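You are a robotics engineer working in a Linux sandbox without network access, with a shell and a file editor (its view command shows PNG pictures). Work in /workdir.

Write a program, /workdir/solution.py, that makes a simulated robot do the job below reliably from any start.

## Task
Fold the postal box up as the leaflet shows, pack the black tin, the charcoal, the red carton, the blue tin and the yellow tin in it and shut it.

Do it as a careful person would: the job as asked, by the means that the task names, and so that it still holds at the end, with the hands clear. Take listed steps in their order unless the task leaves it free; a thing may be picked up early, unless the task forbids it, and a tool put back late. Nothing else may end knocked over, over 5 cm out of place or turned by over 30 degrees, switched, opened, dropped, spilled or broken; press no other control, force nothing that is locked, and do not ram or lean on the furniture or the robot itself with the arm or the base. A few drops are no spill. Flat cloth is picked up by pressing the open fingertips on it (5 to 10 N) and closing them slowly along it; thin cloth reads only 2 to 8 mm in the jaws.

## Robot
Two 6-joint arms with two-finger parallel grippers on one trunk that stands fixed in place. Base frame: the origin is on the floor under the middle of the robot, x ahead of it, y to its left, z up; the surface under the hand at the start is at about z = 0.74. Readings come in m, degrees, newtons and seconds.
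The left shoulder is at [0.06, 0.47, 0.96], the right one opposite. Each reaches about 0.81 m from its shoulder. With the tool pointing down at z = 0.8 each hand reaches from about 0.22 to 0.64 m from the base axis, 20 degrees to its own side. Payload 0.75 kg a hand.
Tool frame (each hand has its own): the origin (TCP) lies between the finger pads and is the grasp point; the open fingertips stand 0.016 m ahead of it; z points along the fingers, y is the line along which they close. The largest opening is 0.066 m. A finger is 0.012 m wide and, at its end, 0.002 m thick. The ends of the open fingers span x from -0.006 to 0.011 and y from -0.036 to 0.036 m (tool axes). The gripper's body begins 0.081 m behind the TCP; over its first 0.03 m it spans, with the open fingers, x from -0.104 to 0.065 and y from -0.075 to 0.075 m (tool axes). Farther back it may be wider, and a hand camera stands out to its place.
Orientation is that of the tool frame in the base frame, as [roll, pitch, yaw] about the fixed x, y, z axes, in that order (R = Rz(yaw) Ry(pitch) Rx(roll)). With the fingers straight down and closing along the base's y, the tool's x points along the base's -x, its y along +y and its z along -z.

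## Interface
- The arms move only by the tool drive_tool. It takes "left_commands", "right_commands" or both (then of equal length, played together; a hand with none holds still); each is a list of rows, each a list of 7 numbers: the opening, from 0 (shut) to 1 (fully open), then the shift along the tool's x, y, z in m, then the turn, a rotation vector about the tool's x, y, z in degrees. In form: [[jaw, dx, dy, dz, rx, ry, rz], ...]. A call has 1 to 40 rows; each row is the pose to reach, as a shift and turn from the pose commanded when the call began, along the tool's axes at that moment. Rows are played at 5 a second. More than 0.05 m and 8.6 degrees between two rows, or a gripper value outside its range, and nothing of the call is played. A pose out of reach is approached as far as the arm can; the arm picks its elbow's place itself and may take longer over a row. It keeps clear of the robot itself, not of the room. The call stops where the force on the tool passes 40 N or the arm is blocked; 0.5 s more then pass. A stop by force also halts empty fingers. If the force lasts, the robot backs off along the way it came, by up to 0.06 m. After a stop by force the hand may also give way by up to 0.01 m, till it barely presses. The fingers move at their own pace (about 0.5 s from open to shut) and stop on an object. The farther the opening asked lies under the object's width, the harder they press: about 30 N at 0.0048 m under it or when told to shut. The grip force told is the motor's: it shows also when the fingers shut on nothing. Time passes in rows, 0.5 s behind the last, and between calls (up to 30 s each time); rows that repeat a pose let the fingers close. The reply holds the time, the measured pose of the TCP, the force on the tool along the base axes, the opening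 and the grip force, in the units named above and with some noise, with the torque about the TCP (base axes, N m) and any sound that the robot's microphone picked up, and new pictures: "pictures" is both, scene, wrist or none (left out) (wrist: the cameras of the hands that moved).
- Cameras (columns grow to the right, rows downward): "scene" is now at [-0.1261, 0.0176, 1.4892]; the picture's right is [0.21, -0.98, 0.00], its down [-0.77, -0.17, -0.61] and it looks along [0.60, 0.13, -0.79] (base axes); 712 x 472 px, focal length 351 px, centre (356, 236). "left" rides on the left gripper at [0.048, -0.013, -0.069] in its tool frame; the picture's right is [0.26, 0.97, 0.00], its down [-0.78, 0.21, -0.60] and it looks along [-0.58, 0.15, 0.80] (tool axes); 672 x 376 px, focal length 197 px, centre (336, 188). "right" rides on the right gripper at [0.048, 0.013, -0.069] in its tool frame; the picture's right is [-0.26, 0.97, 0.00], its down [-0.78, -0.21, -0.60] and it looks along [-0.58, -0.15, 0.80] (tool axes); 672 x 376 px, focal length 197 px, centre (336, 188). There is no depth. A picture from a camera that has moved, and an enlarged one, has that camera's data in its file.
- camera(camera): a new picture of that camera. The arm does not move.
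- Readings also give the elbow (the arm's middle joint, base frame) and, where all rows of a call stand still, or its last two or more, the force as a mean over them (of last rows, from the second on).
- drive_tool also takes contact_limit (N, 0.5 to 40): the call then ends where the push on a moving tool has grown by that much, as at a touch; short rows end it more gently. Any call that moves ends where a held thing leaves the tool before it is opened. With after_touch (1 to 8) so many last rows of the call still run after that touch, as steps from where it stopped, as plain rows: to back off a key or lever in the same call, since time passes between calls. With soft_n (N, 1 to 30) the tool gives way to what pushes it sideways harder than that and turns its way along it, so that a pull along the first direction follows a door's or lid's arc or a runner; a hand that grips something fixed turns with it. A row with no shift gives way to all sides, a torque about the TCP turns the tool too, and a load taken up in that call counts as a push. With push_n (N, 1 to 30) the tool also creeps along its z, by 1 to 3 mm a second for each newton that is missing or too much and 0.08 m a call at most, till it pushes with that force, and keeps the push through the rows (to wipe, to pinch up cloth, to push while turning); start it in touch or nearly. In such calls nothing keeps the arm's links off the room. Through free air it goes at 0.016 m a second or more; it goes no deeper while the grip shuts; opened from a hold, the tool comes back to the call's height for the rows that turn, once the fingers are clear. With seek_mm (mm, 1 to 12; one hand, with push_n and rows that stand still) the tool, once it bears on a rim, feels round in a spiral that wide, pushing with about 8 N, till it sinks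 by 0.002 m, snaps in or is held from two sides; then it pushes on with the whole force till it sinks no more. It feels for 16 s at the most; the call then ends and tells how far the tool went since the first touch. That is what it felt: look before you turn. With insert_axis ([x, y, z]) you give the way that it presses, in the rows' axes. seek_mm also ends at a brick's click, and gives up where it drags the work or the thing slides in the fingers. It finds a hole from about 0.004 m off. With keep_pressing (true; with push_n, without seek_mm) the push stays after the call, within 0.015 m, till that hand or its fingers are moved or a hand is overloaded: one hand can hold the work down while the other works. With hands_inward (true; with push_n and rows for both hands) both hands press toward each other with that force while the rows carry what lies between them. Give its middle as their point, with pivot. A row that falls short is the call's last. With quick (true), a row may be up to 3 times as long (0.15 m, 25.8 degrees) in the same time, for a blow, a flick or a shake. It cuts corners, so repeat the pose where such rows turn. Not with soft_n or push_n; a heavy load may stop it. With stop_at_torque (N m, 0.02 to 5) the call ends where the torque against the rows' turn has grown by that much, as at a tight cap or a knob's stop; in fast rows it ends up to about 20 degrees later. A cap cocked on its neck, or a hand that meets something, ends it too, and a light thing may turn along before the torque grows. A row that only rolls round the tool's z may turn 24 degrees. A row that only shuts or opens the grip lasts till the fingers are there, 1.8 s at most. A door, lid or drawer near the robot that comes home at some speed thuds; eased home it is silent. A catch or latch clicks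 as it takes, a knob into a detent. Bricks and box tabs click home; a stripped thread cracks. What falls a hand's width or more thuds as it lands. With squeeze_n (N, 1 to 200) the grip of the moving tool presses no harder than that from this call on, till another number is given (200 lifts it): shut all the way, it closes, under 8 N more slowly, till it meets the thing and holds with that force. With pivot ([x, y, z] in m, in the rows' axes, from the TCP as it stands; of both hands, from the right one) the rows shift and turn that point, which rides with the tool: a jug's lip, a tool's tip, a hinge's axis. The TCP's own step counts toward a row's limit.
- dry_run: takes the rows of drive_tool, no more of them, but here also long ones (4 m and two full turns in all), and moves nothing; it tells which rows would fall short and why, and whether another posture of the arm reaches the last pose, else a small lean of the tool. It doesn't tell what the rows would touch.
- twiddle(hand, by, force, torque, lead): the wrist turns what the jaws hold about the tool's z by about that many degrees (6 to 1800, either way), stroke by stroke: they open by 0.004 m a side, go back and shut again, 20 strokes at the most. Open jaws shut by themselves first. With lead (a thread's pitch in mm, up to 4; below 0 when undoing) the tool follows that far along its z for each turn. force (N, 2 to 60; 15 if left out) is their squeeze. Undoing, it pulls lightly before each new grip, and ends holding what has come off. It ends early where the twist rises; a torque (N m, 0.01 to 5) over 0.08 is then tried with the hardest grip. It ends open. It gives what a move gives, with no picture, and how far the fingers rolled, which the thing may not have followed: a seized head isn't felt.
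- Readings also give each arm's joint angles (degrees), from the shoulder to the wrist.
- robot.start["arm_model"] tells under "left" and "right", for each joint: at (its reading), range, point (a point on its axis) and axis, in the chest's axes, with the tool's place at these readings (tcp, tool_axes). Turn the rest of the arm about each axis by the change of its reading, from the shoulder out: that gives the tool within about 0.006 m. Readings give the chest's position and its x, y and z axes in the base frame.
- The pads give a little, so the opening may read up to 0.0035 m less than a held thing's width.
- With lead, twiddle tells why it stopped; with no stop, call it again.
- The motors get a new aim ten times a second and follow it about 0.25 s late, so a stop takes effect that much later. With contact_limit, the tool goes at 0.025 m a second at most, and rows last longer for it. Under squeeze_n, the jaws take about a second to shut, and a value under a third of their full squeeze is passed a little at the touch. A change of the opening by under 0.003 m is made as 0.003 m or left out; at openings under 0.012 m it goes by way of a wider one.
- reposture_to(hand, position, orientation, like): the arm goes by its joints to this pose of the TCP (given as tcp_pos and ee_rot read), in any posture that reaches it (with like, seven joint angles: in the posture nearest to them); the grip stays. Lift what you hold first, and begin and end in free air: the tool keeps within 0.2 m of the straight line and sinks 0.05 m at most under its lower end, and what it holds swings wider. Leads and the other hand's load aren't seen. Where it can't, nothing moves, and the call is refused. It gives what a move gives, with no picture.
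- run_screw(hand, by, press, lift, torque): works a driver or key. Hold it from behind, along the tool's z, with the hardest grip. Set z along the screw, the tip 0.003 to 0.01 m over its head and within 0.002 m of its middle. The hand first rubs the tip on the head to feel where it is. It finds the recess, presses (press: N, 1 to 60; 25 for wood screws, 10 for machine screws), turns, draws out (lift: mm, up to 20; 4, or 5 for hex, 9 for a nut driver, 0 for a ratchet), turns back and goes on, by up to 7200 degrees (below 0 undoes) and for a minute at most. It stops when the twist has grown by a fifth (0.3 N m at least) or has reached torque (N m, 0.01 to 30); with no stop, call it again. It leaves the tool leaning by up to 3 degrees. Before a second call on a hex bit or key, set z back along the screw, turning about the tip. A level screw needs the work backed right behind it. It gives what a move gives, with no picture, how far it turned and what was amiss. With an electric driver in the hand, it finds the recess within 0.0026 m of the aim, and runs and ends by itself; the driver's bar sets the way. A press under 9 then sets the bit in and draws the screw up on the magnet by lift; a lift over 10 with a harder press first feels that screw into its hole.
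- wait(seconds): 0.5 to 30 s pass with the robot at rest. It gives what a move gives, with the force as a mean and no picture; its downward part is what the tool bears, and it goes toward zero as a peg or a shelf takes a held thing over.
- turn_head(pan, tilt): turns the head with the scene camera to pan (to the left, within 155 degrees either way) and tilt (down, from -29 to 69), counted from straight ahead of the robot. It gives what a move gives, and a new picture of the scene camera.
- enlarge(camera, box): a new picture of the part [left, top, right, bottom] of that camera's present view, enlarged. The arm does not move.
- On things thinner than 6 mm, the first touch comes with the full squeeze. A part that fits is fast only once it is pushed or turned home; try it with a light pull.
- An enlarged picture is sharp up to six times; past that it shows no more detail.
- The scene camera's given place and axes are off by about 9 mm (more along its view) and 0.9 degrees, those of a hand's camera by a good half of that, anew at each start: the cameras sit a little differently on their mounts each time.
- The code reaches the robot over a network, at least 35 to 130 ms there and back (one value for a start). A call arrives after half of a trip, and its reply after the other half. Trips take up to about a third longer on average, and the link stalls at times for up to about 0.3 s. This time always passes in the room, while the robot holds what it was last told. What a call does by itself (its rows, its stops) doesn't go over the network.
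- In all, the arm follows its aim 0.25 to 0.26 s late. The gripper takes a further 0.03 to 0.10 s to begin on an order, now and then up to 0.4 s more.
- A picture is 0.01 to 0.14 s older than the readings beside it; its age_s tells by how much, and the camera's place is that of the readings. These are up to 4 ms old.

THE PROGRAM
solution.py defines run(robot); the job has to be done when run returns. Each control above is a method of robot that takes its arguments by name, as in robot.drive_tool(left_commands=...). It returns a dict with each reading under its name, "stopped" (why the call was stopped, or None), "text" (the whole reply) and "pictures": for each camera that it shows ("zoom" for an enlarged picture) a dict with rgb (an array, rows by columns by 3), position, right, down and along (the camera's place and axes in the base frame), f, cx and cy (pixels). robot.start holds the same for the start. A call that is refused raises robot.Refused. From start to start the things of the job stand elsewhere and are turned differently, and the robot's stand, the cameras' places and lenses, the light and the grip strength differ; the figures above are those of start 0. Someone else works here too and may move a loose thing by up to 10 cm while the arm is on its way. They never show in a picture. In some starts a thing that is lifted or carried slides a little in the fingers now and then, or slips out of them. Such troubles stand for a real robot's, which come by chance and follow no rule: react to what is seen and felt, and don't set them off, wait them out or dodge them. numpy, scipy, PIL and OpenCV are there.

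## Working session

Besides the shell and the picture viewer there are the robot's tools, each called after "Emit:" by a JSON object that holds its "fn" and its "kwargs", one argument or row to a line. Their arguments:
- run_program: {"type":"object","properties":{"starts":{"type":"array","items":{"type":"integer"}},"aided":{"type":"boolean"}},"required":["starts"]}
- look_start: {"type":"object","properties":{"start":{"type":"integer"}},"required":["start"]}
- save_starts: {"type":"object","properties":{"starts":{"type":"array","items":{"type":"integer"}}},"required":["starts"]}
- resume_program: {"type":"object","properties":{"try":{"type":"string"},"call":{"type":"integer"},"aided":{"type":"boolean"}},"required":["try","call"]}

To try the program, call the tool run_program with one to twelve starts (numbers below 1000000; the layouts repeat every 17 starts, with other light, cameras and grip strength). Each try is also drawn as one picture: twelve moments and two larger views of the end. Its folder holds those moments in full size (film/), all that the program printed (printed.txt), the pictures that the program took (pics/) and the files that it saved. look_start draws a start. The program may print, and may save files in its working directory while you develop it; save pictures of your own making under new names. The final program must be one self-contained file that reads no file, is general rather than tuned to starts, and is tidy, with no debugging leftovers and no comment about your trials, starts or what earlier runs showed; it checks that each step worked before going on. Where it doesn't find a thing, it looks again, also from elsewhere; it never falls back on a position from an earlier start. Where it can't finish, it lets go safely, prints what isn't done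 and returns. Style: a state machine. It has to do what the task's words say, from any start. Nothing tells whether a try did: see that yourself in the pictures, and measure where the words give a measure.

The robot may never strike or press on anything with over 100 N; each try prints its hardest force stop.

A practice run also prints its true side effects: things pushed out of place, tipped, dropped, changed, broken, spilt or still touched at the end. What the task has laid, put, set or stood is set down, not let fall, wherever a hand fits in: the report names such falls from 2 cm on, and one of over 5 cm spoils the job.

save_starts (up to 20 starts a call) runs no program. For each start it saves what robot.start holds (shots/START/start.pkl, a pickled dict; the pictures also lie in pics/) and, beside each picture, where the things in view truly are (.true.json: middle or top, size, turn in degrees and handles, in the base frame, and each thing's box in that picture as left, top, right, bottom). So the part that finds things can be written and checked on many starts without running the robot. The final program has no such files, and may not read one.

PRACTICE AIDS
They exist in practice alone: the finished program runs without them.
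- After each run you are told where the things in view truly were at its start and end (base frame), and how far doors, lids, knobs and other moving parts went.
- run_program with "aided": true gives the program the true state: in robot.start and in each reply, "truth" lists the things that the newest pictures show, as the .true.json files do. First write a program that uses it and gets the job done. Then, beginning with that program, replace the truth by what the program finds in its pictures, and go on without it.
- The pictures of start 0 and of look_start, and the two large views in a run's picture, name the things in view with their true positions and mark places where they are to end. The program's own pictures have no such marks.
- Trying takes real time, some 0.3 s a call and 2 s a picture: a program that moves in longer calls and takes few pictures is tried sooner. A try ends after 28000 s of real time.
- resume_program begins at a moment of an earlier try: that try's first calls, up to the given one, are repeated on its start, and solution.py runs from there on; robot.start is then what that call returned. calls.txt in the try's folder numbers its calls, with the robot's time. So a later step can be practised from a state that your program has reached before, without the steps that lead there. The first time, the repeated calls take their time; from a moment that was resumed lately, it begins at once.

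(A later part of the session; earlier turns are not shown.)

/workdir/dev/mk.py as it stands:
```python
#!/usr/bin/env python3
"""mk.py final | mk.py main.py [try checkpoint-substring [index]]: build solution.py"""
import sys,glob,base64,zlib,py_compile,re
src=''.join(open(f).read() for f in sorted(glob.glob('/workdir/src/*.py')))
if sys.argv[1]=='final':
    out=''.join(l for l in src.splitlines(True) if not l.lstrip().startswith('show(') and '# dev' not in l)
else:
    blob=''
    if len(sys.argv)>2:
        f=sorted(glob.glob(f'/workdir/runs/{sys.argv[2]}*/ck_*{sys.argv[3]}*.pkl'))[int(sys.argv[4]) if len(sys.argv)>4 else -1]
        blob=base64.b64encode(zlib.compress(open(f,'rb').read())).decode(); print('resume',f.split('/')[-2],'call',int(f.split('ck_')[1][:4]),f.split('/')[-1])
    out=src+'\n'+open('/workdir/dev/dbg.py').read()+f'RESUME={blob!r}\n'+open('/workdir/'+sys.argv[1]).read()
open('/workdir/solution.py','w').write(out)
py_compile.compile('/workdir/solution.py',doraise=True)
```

```bash
cd /workdir && cat src/e_sight.py
```

```text
def best_of(readings, enough=math.inf):
    """The best of some pairs of a fit and a thing. They are only taken till one fits well enough."""
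    best = -math.inf, None
    for reading in readings:
        best = max(best, reading, key=itemgetter(0))
        if best[0] > enough:
            break
    return best


class Sight:
    """The head's camera, set right by the flat blank, and the tracking of the box with it."""

    def __init__(self, rig):
        self.rig, self.pose, self.grey, self.whole = rig, (None, None), GREY, None

    def turn_to(self, pan, tilt):
        picture = self.rig.call('turn_head', pan=pan, tilt=tilt)['pictures']['scene']
        self.pose, self.grey = (None, None), table_colour(picture)
        self.whole = View(picture, self.grey)

    def wide(self):
        return View(self.rig.call('camera', camera='scene')['pictures']['scene'], self.grey, *self.pose)

    def close_up(self, points, margin):
        """An enlarged view that holds these points."""
        whole = self.whole if self.pose[0] is None else self.whole.seen_from(*self.pose)
        uv = whole.project(points)
        size = np.array(whole.rgb.shape[1::-1])
        half = size * min(0.5, ((np.ptp(uv, axis=0) / 2 + margin) / size).max())
        middle = np.clip((uv.min(axis=0) + uv.max(axis=0)) / 2, half, size - half)
        reply = self.rig.call('enlarge', camera='scene', box=[int(v) for v in (*(middle - half), *(middle + half))])
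        return View(reply['pictures']['zoom'], self.grey, *self.pose)

    def view_of(self, *boxes):
        return self.close_up(np.vstack([box.place(name, PANELS[name].outline) for box in boxes for name in PANELS]), 14)

    def read_box(self, likeness, box, loose):
        """Fit the box to a view; loose gives the range of each crease that may have turned."""
        view, lying = likeness.view, {'x': 0.02, 'y': 0.02, 'yaw': 5}
        box, _ = fit_box([view], box, lying, (20, 14, 9, 6, 4, 3))
        if loose:
            box = best_angles(likeness, box, loose)
        folded = [name for name in PANELS if name in loose or abs(box[name]) > 3]
        return fit_box([view], box, {**lying, **dict.fromkeys(folded, 2)}, (5, 4, 3, 2, 2))[0]

    def best_reading(self, guesses, loose):
        """The box as it best explains a close view, from several guesses; and the share of its outline that fits."""
        least = {name: low for name, (low, _) in loose.items()}
        likeness = Likeness(self.view_of(*guesses, guesses[0].but(least)), guesses[0])
        found = max((self.read_box(likeness, guess, loose) for guess in guesses), key=likeness)
        return likeness.view.agreement(found), found

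    def survey(self, guesses, loose):
        """Find the box again, starting from how it may be: there, then all over the table, then from above."""
        fit, found = self.best_reading(guesses, loose)
        for look, enough in (self.wide, 0.55), (partial(self.view_from_above, guesses[0].centre), 0.38):
            with suppress(Setback):
                if fit < enough:
                    view = look()
                    moved = [find(view, guess, guess['yaw'] + np.arange(-60, 61, 4))[1] for guess in guesses]
                    fit, found = best_of([(fit, found), self.best_reading(moved, loose)])
        self.fit = fit  # dev
        if fit < 0.35:
            raise Setback('lost sight of the box')
        self.rig.box = found
        return found

    def hand_view(self, arm):
        picture = self.rig.call('camera', camera=arm.hand)['pictures'][arm.hand]
        return View(picture, arm.grey, *arm.camera_pose(arm.joints, picture))

    def view_round(self, centre, span):
        return self.close_up(centre + span * np.array([X + Y, X - Y, -X + Y, -X - Y]), 0)

    def view_from_above(self, point):
        """What the left hand's camera sees of a place."""
        arm = self.rig.left
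        if not arm.errors.any():
            raise Setback('the left arm has not been measured yet')
        ways = [tip_way(point + 0.13 * Z - d * outward(arm.hand, point), tool_axes(-X, 0, pitch), OPEN)
                for d in (0, 0.05, 0.1) for pitch in (20, 35)]
        ways = [way for way in ways if self.rig.room(way.p + HAND_POINTS @ way.R.T).min() > 0.02]
        arm.jump(arm.first_that_fits(lambda way: [way], ways))
        arm.grip(OPEN)
        view = self.hand_view(arm)
        arm.park()
        return view

    def stand(self, view, good):
        """The good moved along the line of sight till it stands on what lies under it."""
        ray = good.centre - view.eye
        return good.at(view.eye + ray * (self.rig.level_under(good) - view.eye[2]) / ray[2])

    def read_good(self, view, good, span):
        """How well the good fits a view, and the good as it fits best; `span` is how far off it is likely to be."""
        view = view.looking_for(good.kind.colour)
        rest, readings = copy.copy(view), [fit_good(view, self.stand(view, good))]
        rest.mask = view.mask.copy()
        for _ in range(3):
            if max(fit for fit, _ in readings) > 0.7:
                break
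            score, patch = find(rest, good, [good['yaw']] if good.round else good['yaw'] + np.arange(-90, 90, 10), span)
            patch = self.stand(view, patch)
            readings += [(0.6 * score, patch), *(fit_good(view, posture) for posture in patch.postures())]
            cv2.fillConvexPoly(rest.mask, cv2.convexHull(view.project(patch.pieces()[0]).astype(np.int32)), 0)
        print('     fits', good.name, np.round([r[0] for r in readings], 2)) if len(readings) > 1 else None  # dev
        return best_of(readings)

    def find_good(self, good, view):
        """Look for a good in this view, then farther round where it was, then from above."""
        def readings():
            yield self.read_good(view, good, 0.3)
            for span in (0.2, 0.35):
                yield self.read_good(self.view_round(good.centre, span), good, 0.4)
            for point in good.centre, self.rig.box.centre:
                with suppress(Setback):
                    yield self.read_good(self.view_from_above(point), good, 0.4)

        fit, found = best_of(readings(), 0.45)
        if fit < 0.25:
            raise Setback(f'the {good.name} is not to be seen')
        self.rig.goods[good.name] = found

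    def find_goods(self):
        goods = list(self.rig.goods.values())
        view = self.close_up(np.array([good.centre + 0.08 * d for good in goods for d in (X + Y, -X - Y)]), 0)
        for good in goods:
            self.find_good(good, view)

    def at_hand(self, good):
        """A good as the left hand's camera shows it at the fingers; None if it is not to be made out there."""
        colour = black_or_glaring if good.name == 'black tin' else good.kind.colour
        view = self.hand_view(self.rig.left).looking_for(colour)
        fit, found = best_of(fit_good(view, good.at(good(0, y))) for y in (0, 0.01, -0.01, 0.02, -0.02, 0.03, -0.03))
        print('     at hand', round(fit, 2), (good.local(found.centre) * 1000).round(1), round(found['yaw'] - good['yaw']))  # dev
        return found if fit > 0.4 else None

    def map_table(self):
        """Find the goods, the ones of a rare colour first, and all else that stands round the flat blank."""
        rig, wide = self.rig, self.wide()
        middle = rig.goods.get('red carton') or best_of(
            find(wide.looking_for(GOODS[name].colour), Good({'name': name, **WORKSPACE, 'yaw': 180}),
                 range(90, 270, 10), 0.6) for name in ('charcoal', 'red carton'))[1]
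        view = self.view_round(middle.centre, 0.22)
        for name in GOODS:
            self.find_good(Good({'name': name, 'x': middle['x'], 'y': middle['y'], 'z': BOARD, 'yaw': 180}), view)
        rig.table = Table(wide, rig.box, rig.goods.values())

    def set_by(self, view, seen, box):
        """Set the head's camera right by a blank whose true place is known."""
        view = fit_camera(self.whole, view, seen, box)
        self.pose = view.eye, view.R
        print('   set by', seen.centre, box.centre, view.eye - self.whole.eye, to_rotvec(view.R @ self.whole.R.T))  # dev
        if np.linalg.norm(self.survey([box], {}).centre - box.centre) > 0.002:
            raise Setback('the head\'s pictures do not agree')

    def find_blank(self):
        flat = Box({**WORKSPACE, 'yaw': 0})
        for pan, tilt in ((-8, 55), (-25, 50), (10, 50)):
            self.turn_to(pan, tilt)
            score, box = find(self.whole, flat, range(0, 360, 4))
            if score > 0.45:
                view = self.view_of(box)
                box, _ = fit_box([view], box, {'x': 0.02, 'y': 0.02, 'yaw': 5}, (20, 14, 10, 8))
                self.set_by(view, box, box)
                return
        raise Setback('found no flat box')

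    def calibration_ways(self, arm, box, count):
        """Varied poses from which the hand's camera looks at the blank."""
        picture = self.rig.call('camera', camera=arm.hand)['pictures'][arm.hand]
        gaze = arm.read()[1].T @ picture['along']
        dice, ways = np.random.default_rng(0), []
        span, aim = ((-0.15, 0.2), box(0, 0.03)) if arm.hand == 'right' else ((-0.36, 0.05), box(0, -0.08))
        for _ in range(20000):
            spot = box(*dice.uniform((-0.14, span[0], 0.06), (0.14, span[1], 0.13)))
            heading, side = (turn(Z, a) @ X for a in dice.uniform(0, 360, 2))
            way = tip_way(spot, turn(side, dice.uniform(0, 45)) @ tool_axes(heading), OPEN)
            ray = way.R @ gaze
            if (ray[2] < -0.6 and np.linalg.norm(spot - ray * (spot[2] + 0.06 - TABLE) / ray[2] - aim) < 0.14
                    and self.rig.room(way.p + HAND_POINTS @ way.R.T).min() > 0.03
                    and arm.strain([way], np.eye(3)) < -4):
                ways.append(way)
                if len(ways) == count:
                    break
        return sorted(ways, key=lambda way: arm.joints_for(way, None, np.eye(3))[5])

    def calibrate(self, arm, count):
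        """Learn from the flat blank how far an arm is from its readings. The right arm also sets the head's camera."""
        box, shots, first = self.rig.box, [], arm is self.rig.right
        for way in self.calibration_ways(arm, box, count):
            with suppress(Setback):
                arm.jump(way, flip=np.eye(3))
                self.rig.call('wait', seconds=0.5)
                picture = self.rig.call('camera', camera=arm.hand)['pictures'][arm.hand]
                shots.append((arm.joints, picture))
        arm.park()
        view = self.view_of(box)
        if len(shots) < 6 or np.linalg.norm(self.read_box(Likeness(view, box), box, {}).centre - box.centre) > 0.002:
            raise Setback('the box was moved while the arm was being measured')
        arm.grey = card_colour([picture for _, picture in shots], box) / CARD_ON_TABLE
        errors, fitted, agreements = fit_arm(arm, shots, box, first)
        print('agree', np.round(agreements, 2))  # dev
        if np.median(agreements) < 0.6:
            raise Setback(f'the {arm.hand} hand\'s pictures do not agree')
        arm.errors = errors
        if first:
            self.set_by(view, box, fitted)
```

```bash
cd /workdir && sed -n '470,750p' runs/091_start105/calls.txt | cut -c1-110 | awk '{printf "%s | ", $0} NR%2==0{print ""}' | head -90; cat dev/mont.py; cat dev/fake.py
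```

```text
470 867.8 s reposture_to | 471 867.9 s enlarge | 
472 868.0 s enlarge | 473 871.1 s reposture_to | 
474 872.7 s drive_tool | 475 872.8 s camera | 
476 874.5 s reposture_to | 477 876.1 s drive_tool | 
478 876.2 s camera | 479 877.0 s reposture_to | 
480 877.8 s reposture_to | 481 879.2 s drive_tool | 
482 881.8 s reposture_to | 483 881.9 s enlarge | 
484 882.0 s enlarge | 485 885.2 s reposture_to | 
486 886.7 s drive_tool | 487 886.8 s camera | 
488 888.7 s reposture_to | 489 890.2 s drive_tool | 
490 890.3 s camera | 491 891.2 s reposture_to | 
492 891.9 s reposture_to | 493 893.3 s drive_tool | 
494 895.9 s reposture_to | 495 896.0 s enlarge | 
496 896.1 s enlarge | 497 899.2 s reposture_to | 
498 900.8 s drive_tool | 499 900.9 s camera | 
500 902.6 s reposture_to | 501 904.2 s drive_tool | 
502 904.2 s camera | 503 905.1 s reposture_to | 
504 905.9 s reposture_to | 505 907.5 s drive_tool | 
506 910.0 s reposture_to | 507 910.1 s enlarge | 
508 910.3 s enlarge | 509 913.4 s reposture_to | 
510 915.0 s drive_tool | 511 915.0 s camera | 
512 916.8 s reposture_to | 513 918.4 s drive_tool | 
514 918.4 s camera | 515 919.3 s reposture_to | 
516 920.0 s reposture_to | 517 921.8 s drive_tool | 
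518 924.4 s reposture_to | 519 924.5 s enlarge | 
520 924.7 s enlarge | 521 927.7 s reposture_to | 
522 929.2 s drive_tool | 523 929.3 s camera | 
524 931.1 s reposture_to | 525 932.6 s drive_tool | 
526 932.7 s camera | 527 933.5 s reposture_to | 
528 934.3 s reposture_to | 529 935.9 s drive_tool | 
530 938.5 s reposture_to | 531 938.5 s enlarge | 
532 938.7 s enlarge | 533 941.8 s reposture_to | 
534 943.3 s drive_tool | 535 943.4 s camera | 
536 945.1 s reposture_to | 537 946.6 s drive_tool | 
538 946.7 s camera | 539 947.6 s reposture_to | 
540 948.3 s reposture_to | 541 949.9 s drive_tool | 
542 952.5 s reposture_to | 543 952.6 s enlarge | 
544 952.8 s enlarge | 545 955.9 s reposture_to | 
546 957.4 s drive_tool | 547 957.5 s camera | 
548 959.2 s reposture_to | 549 960.8 s drive_tool | 
550 960.9 s camera | 551 961.7 s reposture_to | 
552 962.5 s reposture_to | 553 964.4 s drive_tool | 
554 967.1 s reposture_to | 555 967.1 s enlarge | 
556 967.3 s enlarge | 557 970.5 s reposture_to | 
558 972.0 s drive_tool | 559 972.1 s camera | 
560 975.4 s reposture_to | 561 977.0 s drive_tool | 
562 977.1 s camera | 563 979.5 s drive_tool | 
564 980.7 s drive_tool | 565 982.2 s drive_tool | 
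566 982.3 s camera | 567 989.1 s drive_tool | 
568 989.1 s camera | 569 990.9 s drive_tool | 
570 992.5 s drive_tool | 571 994.0 s drive_tool | 
572 994.8 s drive_tool | 573 996.0 s drive_tool | 
574 997.1 s drive_tool | 575 998.1 s drive_tool | 
576 1000.7 s reposture_to | 577 1000.7 s enlarge | 
578 1000.9 s enlarge | 579 1008.1 s reposture_to | 
580 1009.7 s drive_tool | 581 1009.8 s camera | 
582 1012.0 s drive_tool | 583 1013.1 s drive_tool | 
584 1014.7 s drive_tool | 585 1014.8 s camera | 
586 1018.1 s drive_tool | 587 1018.2 s camera | 
588 1020.0 s drive_tool | 589 1021.5 s drive_tool | 
590 1023.1 s drive_tool | 591 1023.9 s drive_tool | 
592 1025.0 s drive_tool | 593 1026.2 s drive_tool | 
594 1027.1 s drive_tool | 595 1029.8 s reposture_to | 
596 1029.9 s enlarge | 597 1030.1 s enlarge | 
598 1038.5 s reposture_to | 599 1040.0 s drive_tool | 
600 1040.1 s camera | 601 1042.3 s drive_tool | 
602 1043.5 s drive_tool | 603 1045.0 s drive_tool | 
604 1045.1 s camera | 605 1047.9 s drive_tool | 
606 1047.9 s camera | 607 1049.7 s drive_tool | 
608 1051.3 s drive_tool | 609 1052.8 s drive_tool | 
610 1053.7 s drive_tool | 611 1055.8 s drive_tool | 
612 1056.9 s drive_tool | 613 1057.9 s drive_tool | 
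614 1060.6 s reposture_to | 615 1060.7 s enlarge | 
616 1060.9 s enlarge | 617 1062.0 s reposture_to | 
618 1062.7 s reposture_to | 619 1062.8 s enlarge | 
620 1063.0 s enlarge | 621 1064.1 s reposture_to | 
622 1064.8 s reposture_to | 623 1064.9 s enlarge | 
624 1065.1 s enlarge | 625 1066.2 s reposture_to | 
626 1067.0 s reposture_to | 627 1067.0 s enlarge | 
628 1067.2 s enlarge | 629 1068.3 s reposture_to | 
630 1069.0 s reposture_to | 631 1069.1 s enlarge | 
632 1069.3 s enlarge | 633 1070.4 s reposture_to | 
634 1071.1 s reposture_to | 635 1071.2 s enlarge | 
636 1071.4 s enlarge | 637 1072.5 s reposture_to | 
638 1073.2 s reposture_to | 639 1073.3 s enlarge | 
640 1073.5 s enlarge | 641 1074.6 s reposture_to | 
642 1075.3 s reposture_to | 643 1075.4 s enlarge | 
644 1075.5 s enlarge | 645 1076.6 s reposture_to | 
646 1077.4 s reposture_to | 647 1077.5 s enlarge | 
648 1077.6 s enlarge | 649 1078.7 s reposture_to | 
import sys
from PIL import Image
fs=sys.argv[1:]
cols=2
if fs[0].isdigit(): cols=int(fs.pop(0))
ims=[Image.open(f).convert('RGB') for f in fs]
w=712 if cols<=2 else 1424//cols
ims=[m.resize((w,int(m.height*w/m.width)),Image.LANCZOS) if m.width>w else m for m in ims]
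h=max(m.height for m in ims); rows=(len(ims)+cols-1)//cols
W=Image.new('RGB',(w*min(cols,len(ims)),h*rows))
for i,m in enumerate(ims): W.paste(m,((i%cols)*w,(i//cols)*h))
W.save('/tmp/a.png')
import glob,pickle,time,json,sys
from PIL import Image
for f in sorted(glob.glob('/workdir/src/*.py')): exec(compile(open(f).read(),f,'exec'))
_p=print
RESUME=''; exec(open('/workdir/dev/dbg.py').read()); print=_p
np.set_printoptions(precision=3, suppress=True, linewidth=200)
def load(run,tag='',i=-1):
    d=pickle.load(open(sorted(glob.glob(f'/workdir/runs/{run}*/ck_*{tag}*.pkl'))[i],'rb'))
    job=Job(_Start(None,d)); restore(job,d); return job
def loadpic(f):
    d=json.load(open(f[:-4]+'.json')); d['rgb']=np.array(Image.open(f).convert('RGB')); return d
def things(s,cam='scene'):
    T=json.load(open(f'/workdir/shots/{s}/pics/000_{cam}.true.json')); T=T['things'] if isinstance(T,dict) else T
    return {t['name']:t for t in T}
def fake_job(s):
    """a job at start s as after calibration, from the truth"""
    d=pickle.load(open(sorted(glob.glob('/workdir/runs/069_start25/ck_*cal*.pkl'))[-1],'rb'))
    job=Job(_Start(None,d)); rig=job.rig; T=things(s); t=T['postal box']
    for a in (rig.left,rig.right): a.errors=np.zeros(18); a.errors[11]=-0.011
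    rig.box=Box({'x':t['centre'][0],'y':t['centre'][1],'yaw':t['yaw']})
    p=loadpic(f'/workdir/shots/{s}/pics/000_scene.png'); w=View(p,table_colour(p)); w=fit_camera(w,w,rig.box,rig.box)
    for n in GOODS:
        for cam in ('scene','left','right'):
            if n in things(s,cam): t=things(s,cam)[n]; break
        rig.goods[n]=Good({'name':n,'x':t['centre'][0],'y':t['centre'][1],'z':BOARD,'yaw':t['yaw']+(90 if t['size'][0]>t['size'][1]+.005 else 0)})
    m=cv2.morphologyEx((w.smooth.max(axis=2)<75).astype(np.uint8),cv2.MORPH_CLOSE,np.ones((11,11),np.uint8)); m=cv2.dilate(m,np.ones((9,9),np.uint8))
    P=w.on_level(np.dstack(np.indices(m.shape)[::-1]),TABLE); by=np.mean([g['y'] for g in rig.goods.values()])
    w.smooth[(m>0)&(P[...,0]>0.4)&(P[...,0]<0.6)&(P[...,1]<by-0.085)&(P[...,1]>by-0.62)]=128; w.smooth=cv2.medianBlur(w.smooth,3)
    rig.table=Table(w,rig.box,rig.goods.values()); job.wide=w
    return job
UP={('side',1):84,('side',-1):84}; EARS={**UP,**{('ear',s,t):84 for s in (1,-1) for t in (1,-1)}}
TRAY={**EARS,**TUCKED}; OPENBOX={**TRAY,'back':44,'lid':10,('wing',1):91,('wing',-1):91,'flap':65}
def fmap(title,fn,vals={},yaws=(160,180,200),xs=np.arange(0.34,0.481,0.02),ys=(-0.06,-0.10,-0.14,-0.18,-0.22,-0.26,-0.30)):
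    print(title,' x=',xs.round(2),yaws); t0=time.time()
    for y in ys:
        row=[]
        for yaw in yaws:
            r=''
            for x in xs:
                try: k=fn(Box({'x':x,'y':y,'yaw':yaw,**vals})); r+=k if isinstance(k,str) else '#'
                except Setback as e: r+='.' if 'reach' in str(e) else '-'
            row.append(r)
        print('  y=%.2f'%y,'   '.join(row))
    print('  %.0f ms each'%((time.time()-t0)*1000/len(ys)/len(xs)/len(yaws)))
```

```bash
cd /workdir && ls runs/091_start105/pics | grep png | tail -150 | tr '\n' ' ' | cut -c1-1500; cat src/d_see.py
```

```text
092_left.png 096_left.png 099_left.png 103_left.png 105_zoom.png 106_scene.png 107_zoom.png 124_zoom.png 134_zoom.png 146_zoom.png 159_zoom.png 180_zoom.png 190_zoom.png 205_zoom.png 216_zoom.png 231_zoom.png 252_zoom.png 273_zoom.png 294_zoom.png 314_zoom.png 334_zoom.png 352_zoom.png 361_zoom.png 384_zoom.png 389_zoom.png 406_zoom.png 427_zoom.png 448_zoom.png 469_zoom.png 474_zoom.png 475_zoom.png 488_zoom.png 489_zoom.png 492_left.png 496_left.png 502_zoom.png 503_zoom.png 506_left.png 510_left.png 513_left.png 522_zoom.png 523_zoom.png 526_left.png 529_left.png 534_zoom.png 535_zoom.png 538_left.png 541_left.png 546_zoom.png 547_zoom.png 550_left.png 554_left.png 559_zoom.png 560_zoom.png 563_left.png 566_left.png 571_zoom.png 572_zoom.png 575_left.png 578_left.png 583_zoom.png 584_zoom.png 587_left.png 590_left.png 596_zoom.png 597_zoom.png 600_left.png 603_left.png 608_zoom.png 609_zoom.png 612_left.png 615_left.png 619_left.png 621_left.png 630_zoom.png 631_zoom.png 635_left.png 639_left.png 641_left.png 650_zoom.png 651_zoom.png 654_left.png 658_left.png 660_left.png 669_zoom.png 670_zoom.png 674_zoom.png 675_zoom.png 678_zoom.png 679_zoom.png 682_zoom.png 683_zoom.png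 686_zoom.png 687_zoom.png 690_zoom.png 691_zoom.png 694_zoom.png 695_zoom.png 698_zoom.png 699_zoom.png 702_zoom.png 703_zoom.png 706_zoom.png 707_zoom.png 710_zoom.png 711_zoom.png 714_zoom.png 715_zoom.png 718_zoom.png 719_zoom.png 722_zoom.png 723_zoom.png 726_zoom.png 727_zoom.png 730_zoom.png 731_

# ------------------------------------------------------------------- seeing

GREY, BRIGHT = 128, 165
CARD_ON_TABLE = np.array([1.48, 1.27, 0.98])


class View:
    """A picture with its camera. R holds the picture's right, its down and the way it looks.

    Colours are scaled so that the table, given as `grey`, comes out a neutral GREY.
    `mask` marks the stuff that is looked for, card at first; `clear` marks what is not the robot.
    """

    def __init__(self, picture, grey=GREY, eye=None, R=None):
        self.eye = np.array(picture['position'], float) if eye is None else eye
        self.R = camera_axes(picture) if R is None else R
        self.f, self.middle = picture['f'], np.array([picture['cx'], picture['cy']]) - 0.5
        self.rgb = (np.asarray(picture['rgb']) * (GREY / np.asarray(grey))).astype(np.float32)
        self.smooth = cv2.GaussianBlur(self.rgb, (0, 0), 0.7)
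        r, g, b = cv2.split(self.smooth + 6)
        warm = (r > 1.2 * b) & (r > 1.03 * g) & (r < 1.45 * g) & (g > 1.08 * b)
        dark = (r < 0.3 * BRIGHT).astype(np.uint8)
        robot = cv2.dilate(cv2.morphologyEx(dark, cv2.MORPH_OPEN, np.ones((7, 7), np.uint8)), np.ones((5, 5), np.uint8))
        self.mask = (warm & (robot == 0)).astype(np.float32)
        self.clear = self.free = 1 - robot.astype(np.float32)

    def looking_for(self, colour):
        view = copy.copy(self)
        mask = cv2.morphologyEx(colour(*cv2.split(self.smooth + 6)).astype(np.uint8), cv2.MORPH_CLOSE, np.ones((3, 3)))
        for contour in cv2.findContours(mask, cv2.RETR_EXTERNAL, cv2.CHAIN_APPROX_SIMPLE)[0]:
            if cv2.minEnclosingCircle(contour)[1] < 0.06 * self.f:
                cv2.fillConvexPoly(mask, cv2.convexHull(contour), 1)
        view.mask = mask.astype(np.float32)
        view.clear, view.free = 1 - view.mask, np.ones_like(view.mask)
        return view

    def seen_from(self, eye, R):
        view = copy.copy(self)
        view.eye, view.R = eye, R
        return view

    def project(self, points):
        d = (points - self.eye) @ self.R
        return self.middle + self.f * d[..., :2] / np.maximum(d[..., 2:], 0.01)

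    def sample(self, image, pixels):
        u, v = np.moveaxis(pixels.astype(np.float32), -1, 0)
        return cv2.remap(image, u, v, cv2.INTER_LINEAR)

    def edge_profiles(self, box, edges, reach):
        """For each outline point: its pixel, the normal there, and how much the colour steps along that normal."""
        points = np.vstack([box.place(name, p) for name, (p, n) in edges.items()])
        normals = np.vstack([n @ box.frame(name)[0].T for name, (p, n) in edges.items()])
        tangents = np.vstack([np.cross(n, Z) @ box.frame(name)[0].T for name, (p, n) in edges.items()])
        uv = self.project(points)
        along = self.project(points + 0.0012 * tangents) - uv
        across = along[:, ::-1] * (1, -1) / (np.linalg.norm(along, axis=1, keepdims=True) + 1e-9)
        across *= np.sign(((self.project(points + 0.001 * normals) - uv) * across).sum(axis=1, keepdims=True) + 1e-9)
        line = uv[:, None] + across[:, None] * np.arange(-reach - 3, reach + 4)[:, None]
        colour = sum(self.sample(self.smooth, line + k * along[:, None]) for k in (-1, 0, 1)) / 3
        change = colour[:, 4:-2] - colour[:, 2:-4]
        step = np.hypot(0.6 * change[..., 1], 1.2 * (change[..., 0] - 1.2 * change[..., 2])) / BRIGHT
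        inside = self.sample(self.mask, line)[:, :-6] * self.sample(self.clear, line)[:, 6:]
        in_picture = ((line > 1) & (line < np.array(self.rgb.shape[1::-1]) - 2)).all(axis=2)
        return uv, across, step * inside * in_picture[:, :-6] * in_picture[:, 6:]

    def match(self, box, edges, reach):
        """The nearest strong edge to each outline point: its pixel, its normal and how far to trust it."""
        uv, across, step = self.edge_profiles(box, edges, reach + 1)
        offsets = np.arange(-reach - 1, reach + 2)
        peak = (step >= np.roll(step, 1, axis=1)) & (step >= np.roll(step, -1, axis=1))
        k = (np.sqrt(step) * peak * np.exp(-(offsets / (1.3 * reach)) ** 2))[:, 1:-1].argmax(axis=1) + 1
        a, b, c = (step[np.arange(len(k)), k + i] for i in (-1, 0, 1))
        found = offsets[k] + np.clip((c - a) / (2 * (2 * b - a - c) + 1e-6), -0.5, 0.5)
        return uv + across * found[:, None], across, np.clip((b - 0.04) / 0.08, 0, 1)

    def agreement(self, box):
        """The share of the outline that lies on an edge, of the part that the robot doesn't hide."""
        edges = box.edges(self.eye)
        if not edges:
            return 0.0
        uv, _, step = self.edge_profiles(box, edges, 1)
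        return np.clip((step.max(axis=1) - 0.04) / 0.08, 0, 1).sum() / (self.sample(self.free, uv[None]).sum() + 5)

    def outline(self, box, edges):
        return self.project(np.vstack([box.place(name, p) for name, (p, _) in edges.items()]))


def align(scene_for, expected, spread, reaches, start=None):
    """Fit parameters so that outlines fall on the pictures' edges.

    scene_for(x) gives the box and the views; spread is how far each parameter may stray from the expected one.
    Returns the parameters and the share of the outline that lies on an edge.
    """
    x0, x, spread = (np.array(v, float) for v in (expected, expected if start is None else start, spread))
    share = 0.0
    for reach in reaches:
        box, views = scene_for(x)
        edges = [box.edges(view.eye) for view in views]
        target, across, trust = (np.concatenate(m) for m in
                                 zip(*(view.match(box, e, reach) for view, e in zip(views, edges))))

        def misses(x):
            box, views = scene_for(x)
            return ((np.vstack([view.outline(box, e) for view, e in zip(views, edges)]) - target) * across).sum(axis=1)

        r = misses(x)
        J = np.column_stack([(misses(x + 0.01 * spread * d) - r) / 0.01 for d in np.eye(len(x))])
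        d = np.zeros(len(x))
        for scale in np.maximum(reach * np.array([0.6, 0.4, 0.25, 0.2, 0.15]), 0.6):
            w = trust / (1 + ((r + J @ d) / scale) ** 2) ** 2 / (3 * scale) ** 2
            d = np.linalg.solve(J.T @ (w[:, None] * J) + np.eye(len(x)), -J.T @ (w * r) - (x - x0) / spread)
        x = x + d * spread
        share = (trust * (np.abs(r + J @ d) < 1.2)).mean()
    return x, share


GRID = 0.004
GRID_X, GRID_Y = np.arange(0.10, 0.85, GRID), np.arange(-0.80, 0.50, GRID)


def plan_of(view, image, z=TABLE):
    """An image of the view as seen from straight above; rows run along x, columns along y."""
    x, y = np.meshgrid(GRID_X, GRID_Y, indexing='ij')
    return view.sample(image, view.project(np.stack([x, y, np.full_like(x, z)], axis=-1)))


def table_colour(picture):
    """The colour of the table in a wide picture: the least warm of what covers much of it."""
    view = View(picture)
    colours = plan_of(view, view.smooth)[np.ix_((GRID_X > 0.3) & (GRID_X < 0.52), (GRID_Y > -0.5) & (GRID_Y < 0.3))]
    colours = colours[(colours.min(axis=2) > 55) & (colours.max(axis=2) < 245)]
    ranked = colours[np.argsort(colours[:, 0] / colours[:, 2])]
    return np.median(ranked[len(ranked) // 20:len(ranked) // 4], axis=0) if len(ranked) > 100 else GREY


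def card_colour(pictures, box):
    """The colour of the flat blank in close pictures of it."""
    spots = np.array([[box(x, y) for x in np.linspace(-0.07, 0.07, 10) for y in np.linspace(-0.14, 0.26, 30)]])
    colours = np.vstack([view.sample(view.smooth, view.project(spots))[0] for view in map(View, pictures)])
    return np.median(colours[colours.min(axis=1) > 55], axis=0)


def shadow(thing, eye, corner, shape):
    """Mask of the table's cells that a thing hides from the eye, in a grid that begins at this corner."""
    mask = np.zeros(shape, np.uint8)
    for points in thing.pieces():
        rays = points - eye
        cells = ((eye + rays * (TABLE - eye[2]) / rays[:, 2:])[:, :2] - corner) / GRID
        cv2.fillConvexPoly(mask, cv2.convexHull(np.round(cells[:, ::-1] * 16).astype(np.int32)), 1, shift=4)
    return mask


def find(view, thing, yaws, span=9.0):
    """How well the best patch of a thing's colour and shape fits, and the thing there. Far patches count less."""
    half, margin = (90, 13) if isinstance(thing, Box) else (22, 7)
    plan, best = cv2.copyMakeBorder(plan_of(view, view.mask), *[half] * 4, cv2.BORDER_CONSTANT), (-1, thing)
    where = 1 / (1 + (np.hypot(GRID_X[:, None] - thing['x'], GRID_Y - thing['y']) / span) ** 2)
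    for yaw in yaws:
        shape = shadow(thing.but({'yaw': yaw}), view.eye, thing.centre[:2] - half * GRID, (2 * half + 1,) * 2)
        ring = cv2.dilate(shape, np.ones((margin, margin), np.uint8)) - shape
        pattern = (shape / max(1, shape.sum()) - 0.8 * ring / max(1, ring.sum())).astype(np.float32)
        _, score, _, (j, i) = cv2.minMaxLoc(cv2.matchTemplate(plan, pattern, cv2.TM_CCORR) * where)
        if score > best[0]:
            best = score, thing.but({'x': GRID_X[i], 'y': GRID_Y[j], 'yaw': yaw})
    return best


def sharp_edges(image, low, high):
    """Where brightness or colour steps, in light and shade alike."""
    shade = np.clip(110 * np.log(image / BRIGHT) + 200, 0, 255).astype(np.uint8)
    return cv2.Canny(shade, low, high, L2gradient=True) > 0


class Table:
    """The table's near edge and a map of how high the things on it may stand, made while the blank is flat."""

    LOW, HIGH, LEAFLET_SLOPE, PLATE_HIDES = 0.012, 0.055, 5, 0.244

    def __init__(self, view, blank, goods):
        plan = plan_of(view, view.smooth) + 4
        r, g, b = cv2.split(np.log(plan / GREY))
        borders = sharp_edges(plan, 35, 60)
        plain = (-0.35 < r - b) & (r - b < 0.21) & (np.abs(r - g) < 0.13) & (g > -1) & ~borders
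        plain = cv2.morphologyEx(plain.astype(np.uint8), cv2.MORPH_OPEN, np.ones((3, 3), np.uint8))
        plain |= cv2.dilate(shadow(blank, view.eye, (GRID_X[0], GRID_Y[0]), plain.shape), np.ones((5, 5), np.uint8))
        plain[GRID_X < self.PLATE_HIDES] = 0
        _, parts, sizes, _ = cv2.connectedComponentsWithStats(plain, connectivity=4)
        wide = (sizes[:, cv2.CC_STAT_AREA] > 800) & (GRID_X[sizes[:, cv2.CC_STAT_TOP]] < 0.45)
        free = (wide[parts] & (parts > 0)).astype(np.uint8)
        ahead = free[:, (GRID_Y > -0.45) & (GRID_Y < 0.2) & free.any(axis=0)]
        self.edge = np.median(GRID_X[ahead.argmax(axis=0)]) - GRID
        free = cv2.morphologyEx(free, cv2.MORPH_CLOSE, np.ones((3, 3), np.uint8), iterations=2)
        free[GRID_X < self.edge + 0.015] = 1
        self.apart, depth = (GRID * cv2.distanceTransform(m, cv2.DIST_L2, 5) for m in (free, 1 - free))
        self.height = np.full(free.shape, self.HIGH)
        for good in goods:
            self.height[np.hypot(GRID_X[:, None] - good['x'], GRID_Y - good['y']) < 0.125] = self.LOW
        behind = GRID_X > max(good['x'] for good in goods) + 0.055
        self.height[behind] = np.clip(self.LEAFLET_SLOPE * depth[behind], self.HIGH, 0.31)

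    @staticmethod
    def cells(points):
        return tuple(np.clip(np.round((points[..., k] - axis[0]) / GRID).astype(int), 0, len(axis) - 1)
                     for k, axis in enumerate((GRID_X, GRID_Y)))

    def gap(self, points, picking=False):
        """How far each point is from what stands on the table; for picking, the goods' board is left out."""
        apart, height = self.apart[self.cells(points)], self.height[self.cells(points)]
        above = np.where(picking & (height == self.LOW), 1.0, points[:, 2] - TABLE - height)
        return np.where(apart > 0, np.maximum(apart - GRID / 2, above), above)


class Likeness:
    """Scores how well a box, drawn at half size, explains a view's outline and its sharp edges.

    Some folds look alike from the head, so those of the expected box have a head start.
    """

    def __init__(self, view, expected):
        self.view, self.expected = view, expected
        self.card = cv2.resize(view.mask, None, fx=0.5, fy=0.5, interpolation=cv2.INTER_AREA)
        small = cv2.resize(view.smooth, None, fx=0.5, fy=0.5, interpolation=cv2.INTER_AREA)
        self.edges = sharp_edges(small + 15, 55, 90) & (cv2.dilate(self.card, np.ones((3, 3))) > 0.5)
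        rows, columns = np.indices(self.card.shape, np.float32)
        self.rays = np.dstack([(2 * np.dstack([columns, rows]) + 0.5 - view.middle) / view.f, np.ones_like(rows)])

    def draw(self, box):
        """Which panel each pixel shows, counted from 1."""
        view, size = self.view, np.array(self.card.shape[::-1])
        labels, nearest = np.zeros(self.card.shape, np.uint8), np.full(self.card.shape, 9.0)
        for label, (name, panel) in enumerate(PANELS.items(), 1):
            R, p = box.frame(name)
            corners = box.place(name, np.vstack([panel.outline + Z * CARD / 2, panel.outline - Z * CARD / 2]))
            uv, depths = (view.project(corners) - 0.5) / 2, (corners - view.eye) @ view.R[:, 2]
            low, high = (np.clip(v, 0, size).astype(int) for v in (uv.min(axis=0), uv.max(axis=0) + 2))
            if (high > low).all():
                part = np.s_[low[1]:high[1], low[0]:high[0]]
                mask = np.zeros_like(labels[part])
                cv2.fillConvexPoly(mask, cv2.convexHull(np.round((uv - low) * 16).astype(np.int32)), 1, shift=4)
                depth = (p - view.eye) @ R[:, 2] / (self.rays[part] @ (view.R.T @ R[:, 2]) + 1e-9)
                depth = np.clip(depth, depths.min(), depths.max())
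                shown = (mask > 0) & (depth < nearest[part])
                labels[part][shown], nearest[part][shown] = label, depth[shown]
        return labels

    def __call__(self, box):
        labels = self.draw(box)
        borders = cv2.morphologyEx(labels, cv2.MORPH_GRADIENT, np.ones((2, 2), np.uint8)) > 0
        near = cv2.morphologyEx(labels, cv2.MORPH_GRADIENT, np.ones((4, 4), np.uint8)) > 0
        surprise = min(50, 2 * sum(abs(box[name] - self.expected[name]) for name in PANELS))
        unlike = np.abs((labels > 0) - self.card).sum()
        return (self.edges & near).sum() - 0.25 * borders.sum() - 0.15 * unlike - surprise


def best_angles(likeness, box, ranges):
    """The box with the creases named in ranges at the angles that look most like the view."""
    scores = {}
    low, high = np.array(list(ranges.values()), float).T
    expected = np.clip([box[name] for name in ranges], low, high)

    def score(angles):
        key = tuple(np.round(angles, 1))
        if key not in scores:
            scores[key] = likeness(box.but(dict(zip(ranges, key))))
        return scores[key]

    def climb(angles):
        moves = [np.array(m) for m in itertools.product((0, -1, 1), repeat=len(angles)) if np.abs(m).sum() <= 2]
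        for size in (8, 4, 4, 2, 2, 1):
            angles = max((np.clip(angles + size * m, low, high) for m in moves), key=score)
        return angles

    count = min(30, round(150 ** (1 / len(ranges))))
    grid = sorted(itertools.product(*np.linspace(low, high, count).T), key=lambda a: -score(np.array(a)))
    return box.but(dict(zip(ranges, max((climb(np.array(a)) for a in [expected, *grid[:3]]), key=score))))


def fit_box(views, box, spreads, reaches):
    """The box with the values named in spreads fitted to the views, and the share of its outline that fits."""
    def scene_for(x):
        return box.but(dict(zip(spreads, x))), views
    x, share = align(scene_for, [box[name] for name in spreads], list(spreads.values()), reaches)
    return scene_for(x)[0], share


def fit_good(view, good):
    """The share of a good's outline that fits a view, and the good as fitted."""
    for reaches in (14, 9, 5), (5, 3, 2, 2):
        good, _ = fit_box([view], good, {'x': 0.01, 'y': 0.01, 'yaw': 12}, reaches)
    return view.agreement(good), good


def sameness(before, after, good, reach=12):
    """How alike a held good looks in two pictures of the hand's camera, if it may shift by a few pixels."""
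    def detail(view):
        shade = np.log(cv2.GaussianBlur(view.rgb, (0, 0), 1.5).sum(axis=2) + 60)
        return shade - cv2.GaussianBlur(shade, (0, 0), 6)

    mask = np.zeros(before.mask.shape, np.uint8)
    cv2.fillConvexPoly(mask, cv2.convexHull(before.project(good.pieces()[0]).astype(np.int32)), 1)
    x, y, w, h = cv2.boundingRect(mask)
    pattern = (detail(before) * mask)[y:y + h, x:x + w]
    around = np.pad(detail(after), reach)[y:y + h + 2 * reach, x:x + w + 2 * reach]
    return cv2.matchTemplate(around, pattern, cv2.TM_CCORR_NORMED, mask=mask[y:y + h, x:x + w]).max()


def fit_camera(told, view, seen, box):
    """The view with its camera moved, as little from the told place as may be, so that what was seen is the box."""
    def scene_for(x):
        return box, [view.seen_from(told.eye + x[:3], from_rotvec(x[3:]) @ told.R)]

    start = [*box(*seen.local(view.eye)) - told.eye, *to_rotvec(box.R @ seen.R.T @ view.R @ told.R.T)]
    x, _ = align(scene_for, np.zeros(6), [0.012] * 3 + [1] * 3, (30, 22, 16, 12, 8, 5, 3, 2, 2, 2), start)
    return scene_for(x)[1][0]


def fit_arm(arm, shots, box, loose):
    """The arm's errors from pictures of the flat blank, as (joints, picture); loose lets the blank move too."""
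    views = [View(picture, arm.grey) for _, picture in shots]
    n = len(arm.errors)

    def scene_for(x):
        return (box.but(dict(zip(('x', 'y', 'yaw'), x[n:]))),
                [view.seen_from(*arm.camera_pose(q, picture, x[:n])) for view, (q, picture) in zip(views, shots)])

    start = [*np.zeros(n), box['x'], box['y'], box['yaw']]
    spread = [*arm.ERROR_SPREAD, *np.array([0.02, 0.02, 1.0]) * (1 if loose else 1e-3)]
    x, _ = align(scene_for, start, spread, (45, 35, 28, 20, 14, 10, 7, 5, 3, 2, 2))
    box, views = scene_for(x)
    return x[:n], box, [view.agreement(box) for view in views]
```

```bash
cd /workdir && P=runs/091_start105/pics; python3 dev/mont.py $P/526_left.png $P/529_left.png $P/538_left.png $P/541_left.png $P/523_zoom.png $P/612_left.png; grep -n "GOODS\|def black\|def green\|def red\|def blue\|def yellow" -A3 src/c_model.py | head -90
```

```text
180:GOODS = {
181-    'black tin': Kind((0.046, 0.072, 0.020), (0.002, 0.030), lambda r, g, b: (r < 58) & (g < 1.1 * r) & (b > 0.55 * g)),
182-    'charcoal': Kind((0.030, 0.085, 0.020), (-0.055, 0.025), lambda r, g, b: (g > 1.12 * r) & (g > 1.1 * b)),
183-    'red carton': Kind((0.026, 0.078, 0.018), (0.055, 0.028), lambda r, g, b: (r > 1.75 * g) & (r > 40)),
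--
191:def black_or_glaring(r, g, b):
192-    return (g < 1.1 * r) & (b > 0.88 * g - 6)
193-
194-
--
201:        self.kind = GOODS[self.name]
202-        self.width, self.length, self.height = self.kind.size[::-1] if values.get('fallen') else self.kind.size
203-        self.round, self.tin = self.width == self.length, self.name.endswith('tin')
204-
```

View /tmp/a.png

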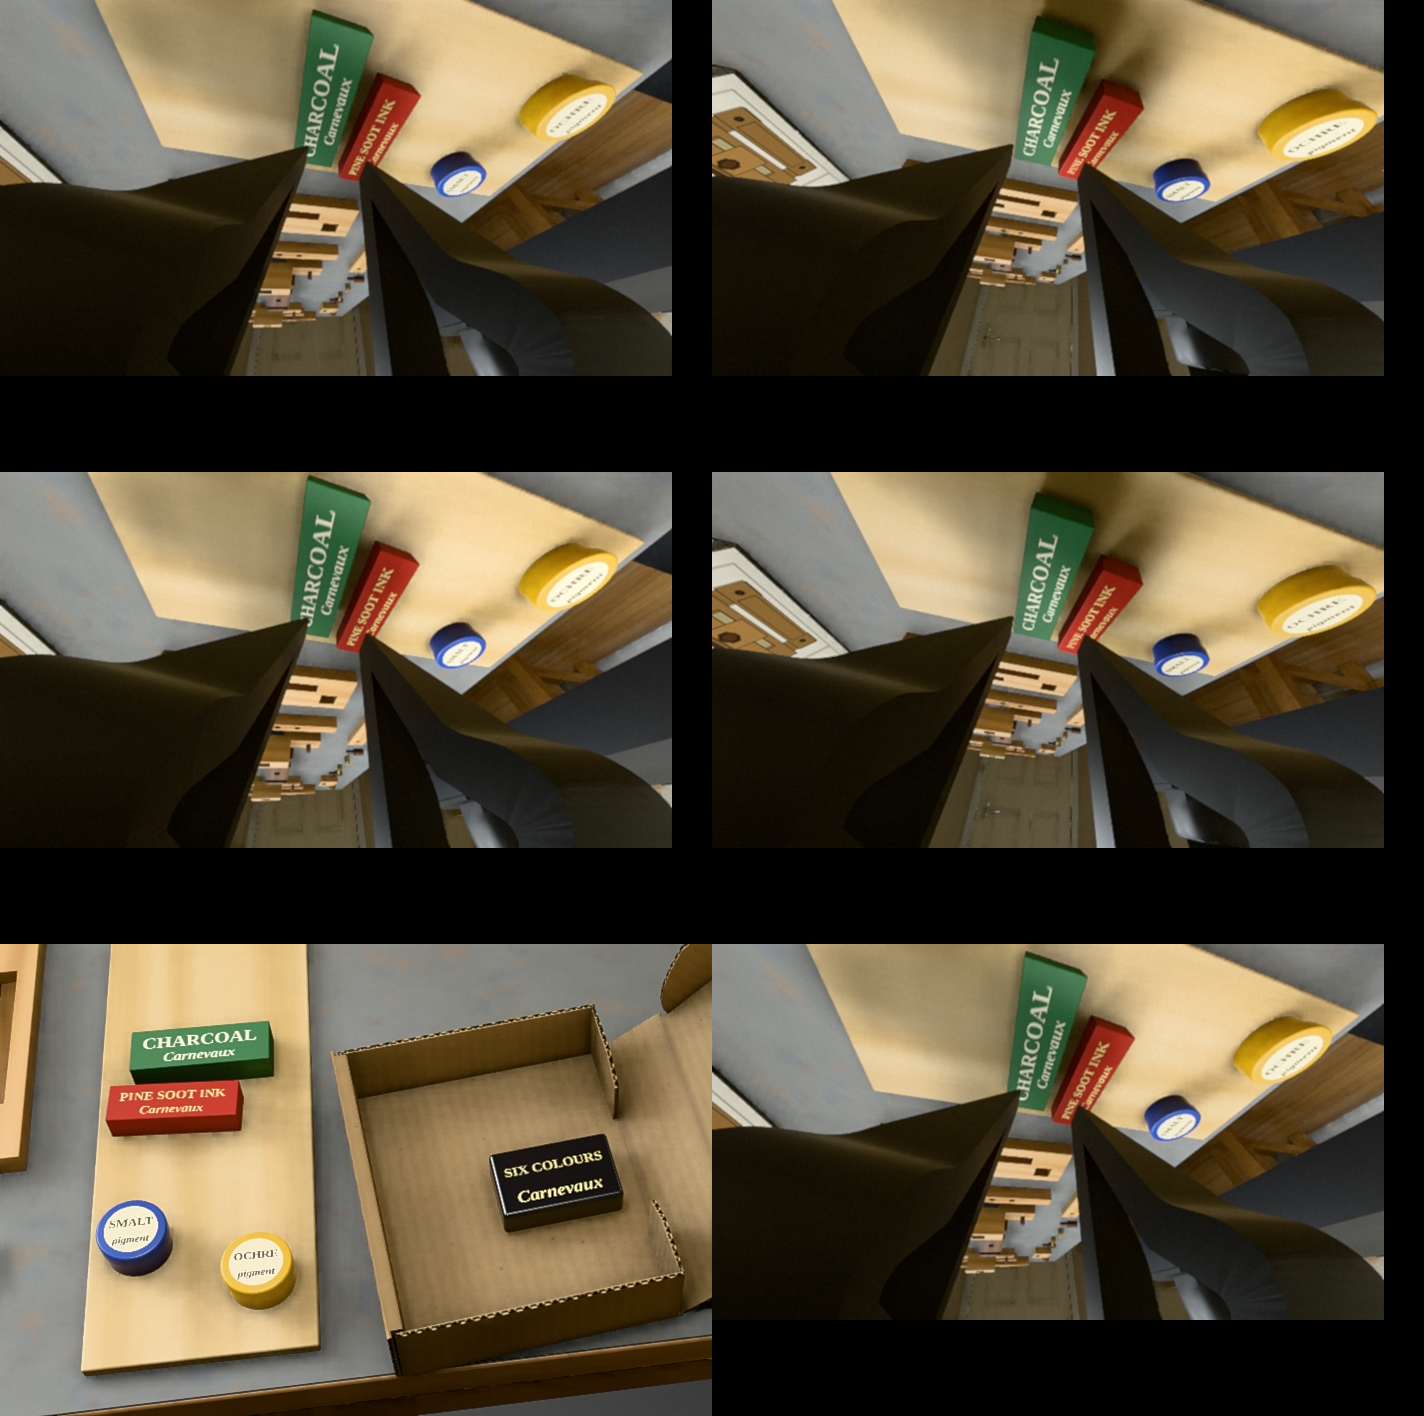

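```bash
cd /workdir && cat dev/full.py; sed -n 165,260p src/c_model.py; python3 dev/mk.py dev/full.py
```

```text
VERBOSE.update(["pack","tabs"])
def run(robot): drive(robot,most=8)
    def edges(self, eye):
        """The points on the panels' outlines that are in view, on the face turned to the eye."""
        found = {}
        for name, (points, normals, creases) in RIMS.items():
            R, p = self.frame(name)
            points = points + Z * CARD / 2 * np.sign((eye - p) @ R[:, 2])
            keep = np.array([c is None or abs(self[c]) > 40 for c in creases])
            keep &= ~self.hides(self.place(name, points), eye, name)
            if keep.any():
                found[name] = points[keep], normals[keep]
        return found


# Size across, along and up; place in the box; and the test that its colour passes.
Kind = namedtuple('Kind', 'size slot colour')
GOODS = {
    'black tin': Kind((0.046, 0.072, 0.020), (0.002, 0.030), lambda r, g, b: (r < 58) & (g < 1.1 * r) & (b > 0.55 * g)),
    'charcoal': Kind((0.030, 0.085, 0.020), (-0.055, 0.025), lambda r, g, b: (g > 1.12 * r) & (g > 1.1 * b)),
    'red carton': Kind((0.026, 0.078, 0.018), (0.055, 0.028), lambda r, g, b: (r > 1.75 * g) & (r > 40)),
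    'blue tin': Kind((0.04, 0.04, 0.021), (-0.008, -0.039), lambda r, g, b: (b > 1.2 * r) & (b > 1.2 * g)),
    'yellow tin': Kind((0.04, 0.04, 0.021), (0.047, -0.039),
                       lambda r, g, b: (1.93 * g > b + r + 12) & (r > g) & (g > 1.42 * b)),
}
BOARD, TIN_BEVEL = 0.748, 0.002


def black_or_glaring(r, g, b):
    return (g < 1.1 * r) & (b > 0.88 * g - 6)


class Good(Thing):
    """One of the things to be packed; its y axis runs along it."""

    def __init__(self, values):
        super().__init__(values)
        self.name = values['name']
        self.kind = GOODS[self.name]
        self.width, self.length, self.height = self.kind.size[::-1] if values.get('fallen') else self.kind.size
        self.round, self.tin = self.width == self.length, self.name.endswith('tin')

    def postures(self):
        """A carton that has fallen may lie on its side."""
        return [self] if self.tin else [self.but({'fallen': fallen}) for fallen in (False, True)]

    def at(self, point):
        return self.but(dict(zip('xyz', point)))

    def rim(self):
        """Points round its foot, and the outward normals there."""
        if self.round:
            normals = np.array([turn(Z, a) @ X for a in range(0, 360, 10)])
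            return normals * self.width / 2, normals
        half = np.array([self.width, self.length, 0]) / 2
        rim = [((n + t * np.cross(Z, n)) * half, n) for n in (X, Y, -X, -Y) for t in np.linspace(-0.85, 0.85, 10)]
        return np.array(rim).transpose(1, 0, 2)

    def pieces(self):
        """What shows of it in its own colour. The black tin's wall mirrors the ground, so its lid has to do."""
        foot = self.rim()[0] if self.round else np.array([(x * self.width / 2, y * self.length / 2, 0)
                                                          for x in (-1, 1) for y in (-1, 1)])
        top = foot + self.height * Z
        return [self.place(self.name, top if self.tin and not self.round else np.vstack([foot, top]))]

    def edges(self, eye):
        """Its outline against what lies round it."""
        points, normals = self.rim()
        facing = normals @ unit(self.local(eye) * (1, 1, 0))
        if self.tin:
            points, normals, facing = (values[facing < 0.3] for values in (points, normals, facing))
            points = points - (not self.round) * TIN_BEVEL * (normals + Z)
        return {self.name: (points + np.outer((facing < 0) | self.tin, self.height * Z), normals)}

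    def distance(self, points):
        x, y, z = self.local(points).T
        beside = (np.hypot(x, y) - self.width / 2 if self.round else
                  np.maximum(np.abs(x) - self.width / 2, np.abs(y) - self.length / 2))
        return np.maximum(beside, z - self.height)
```

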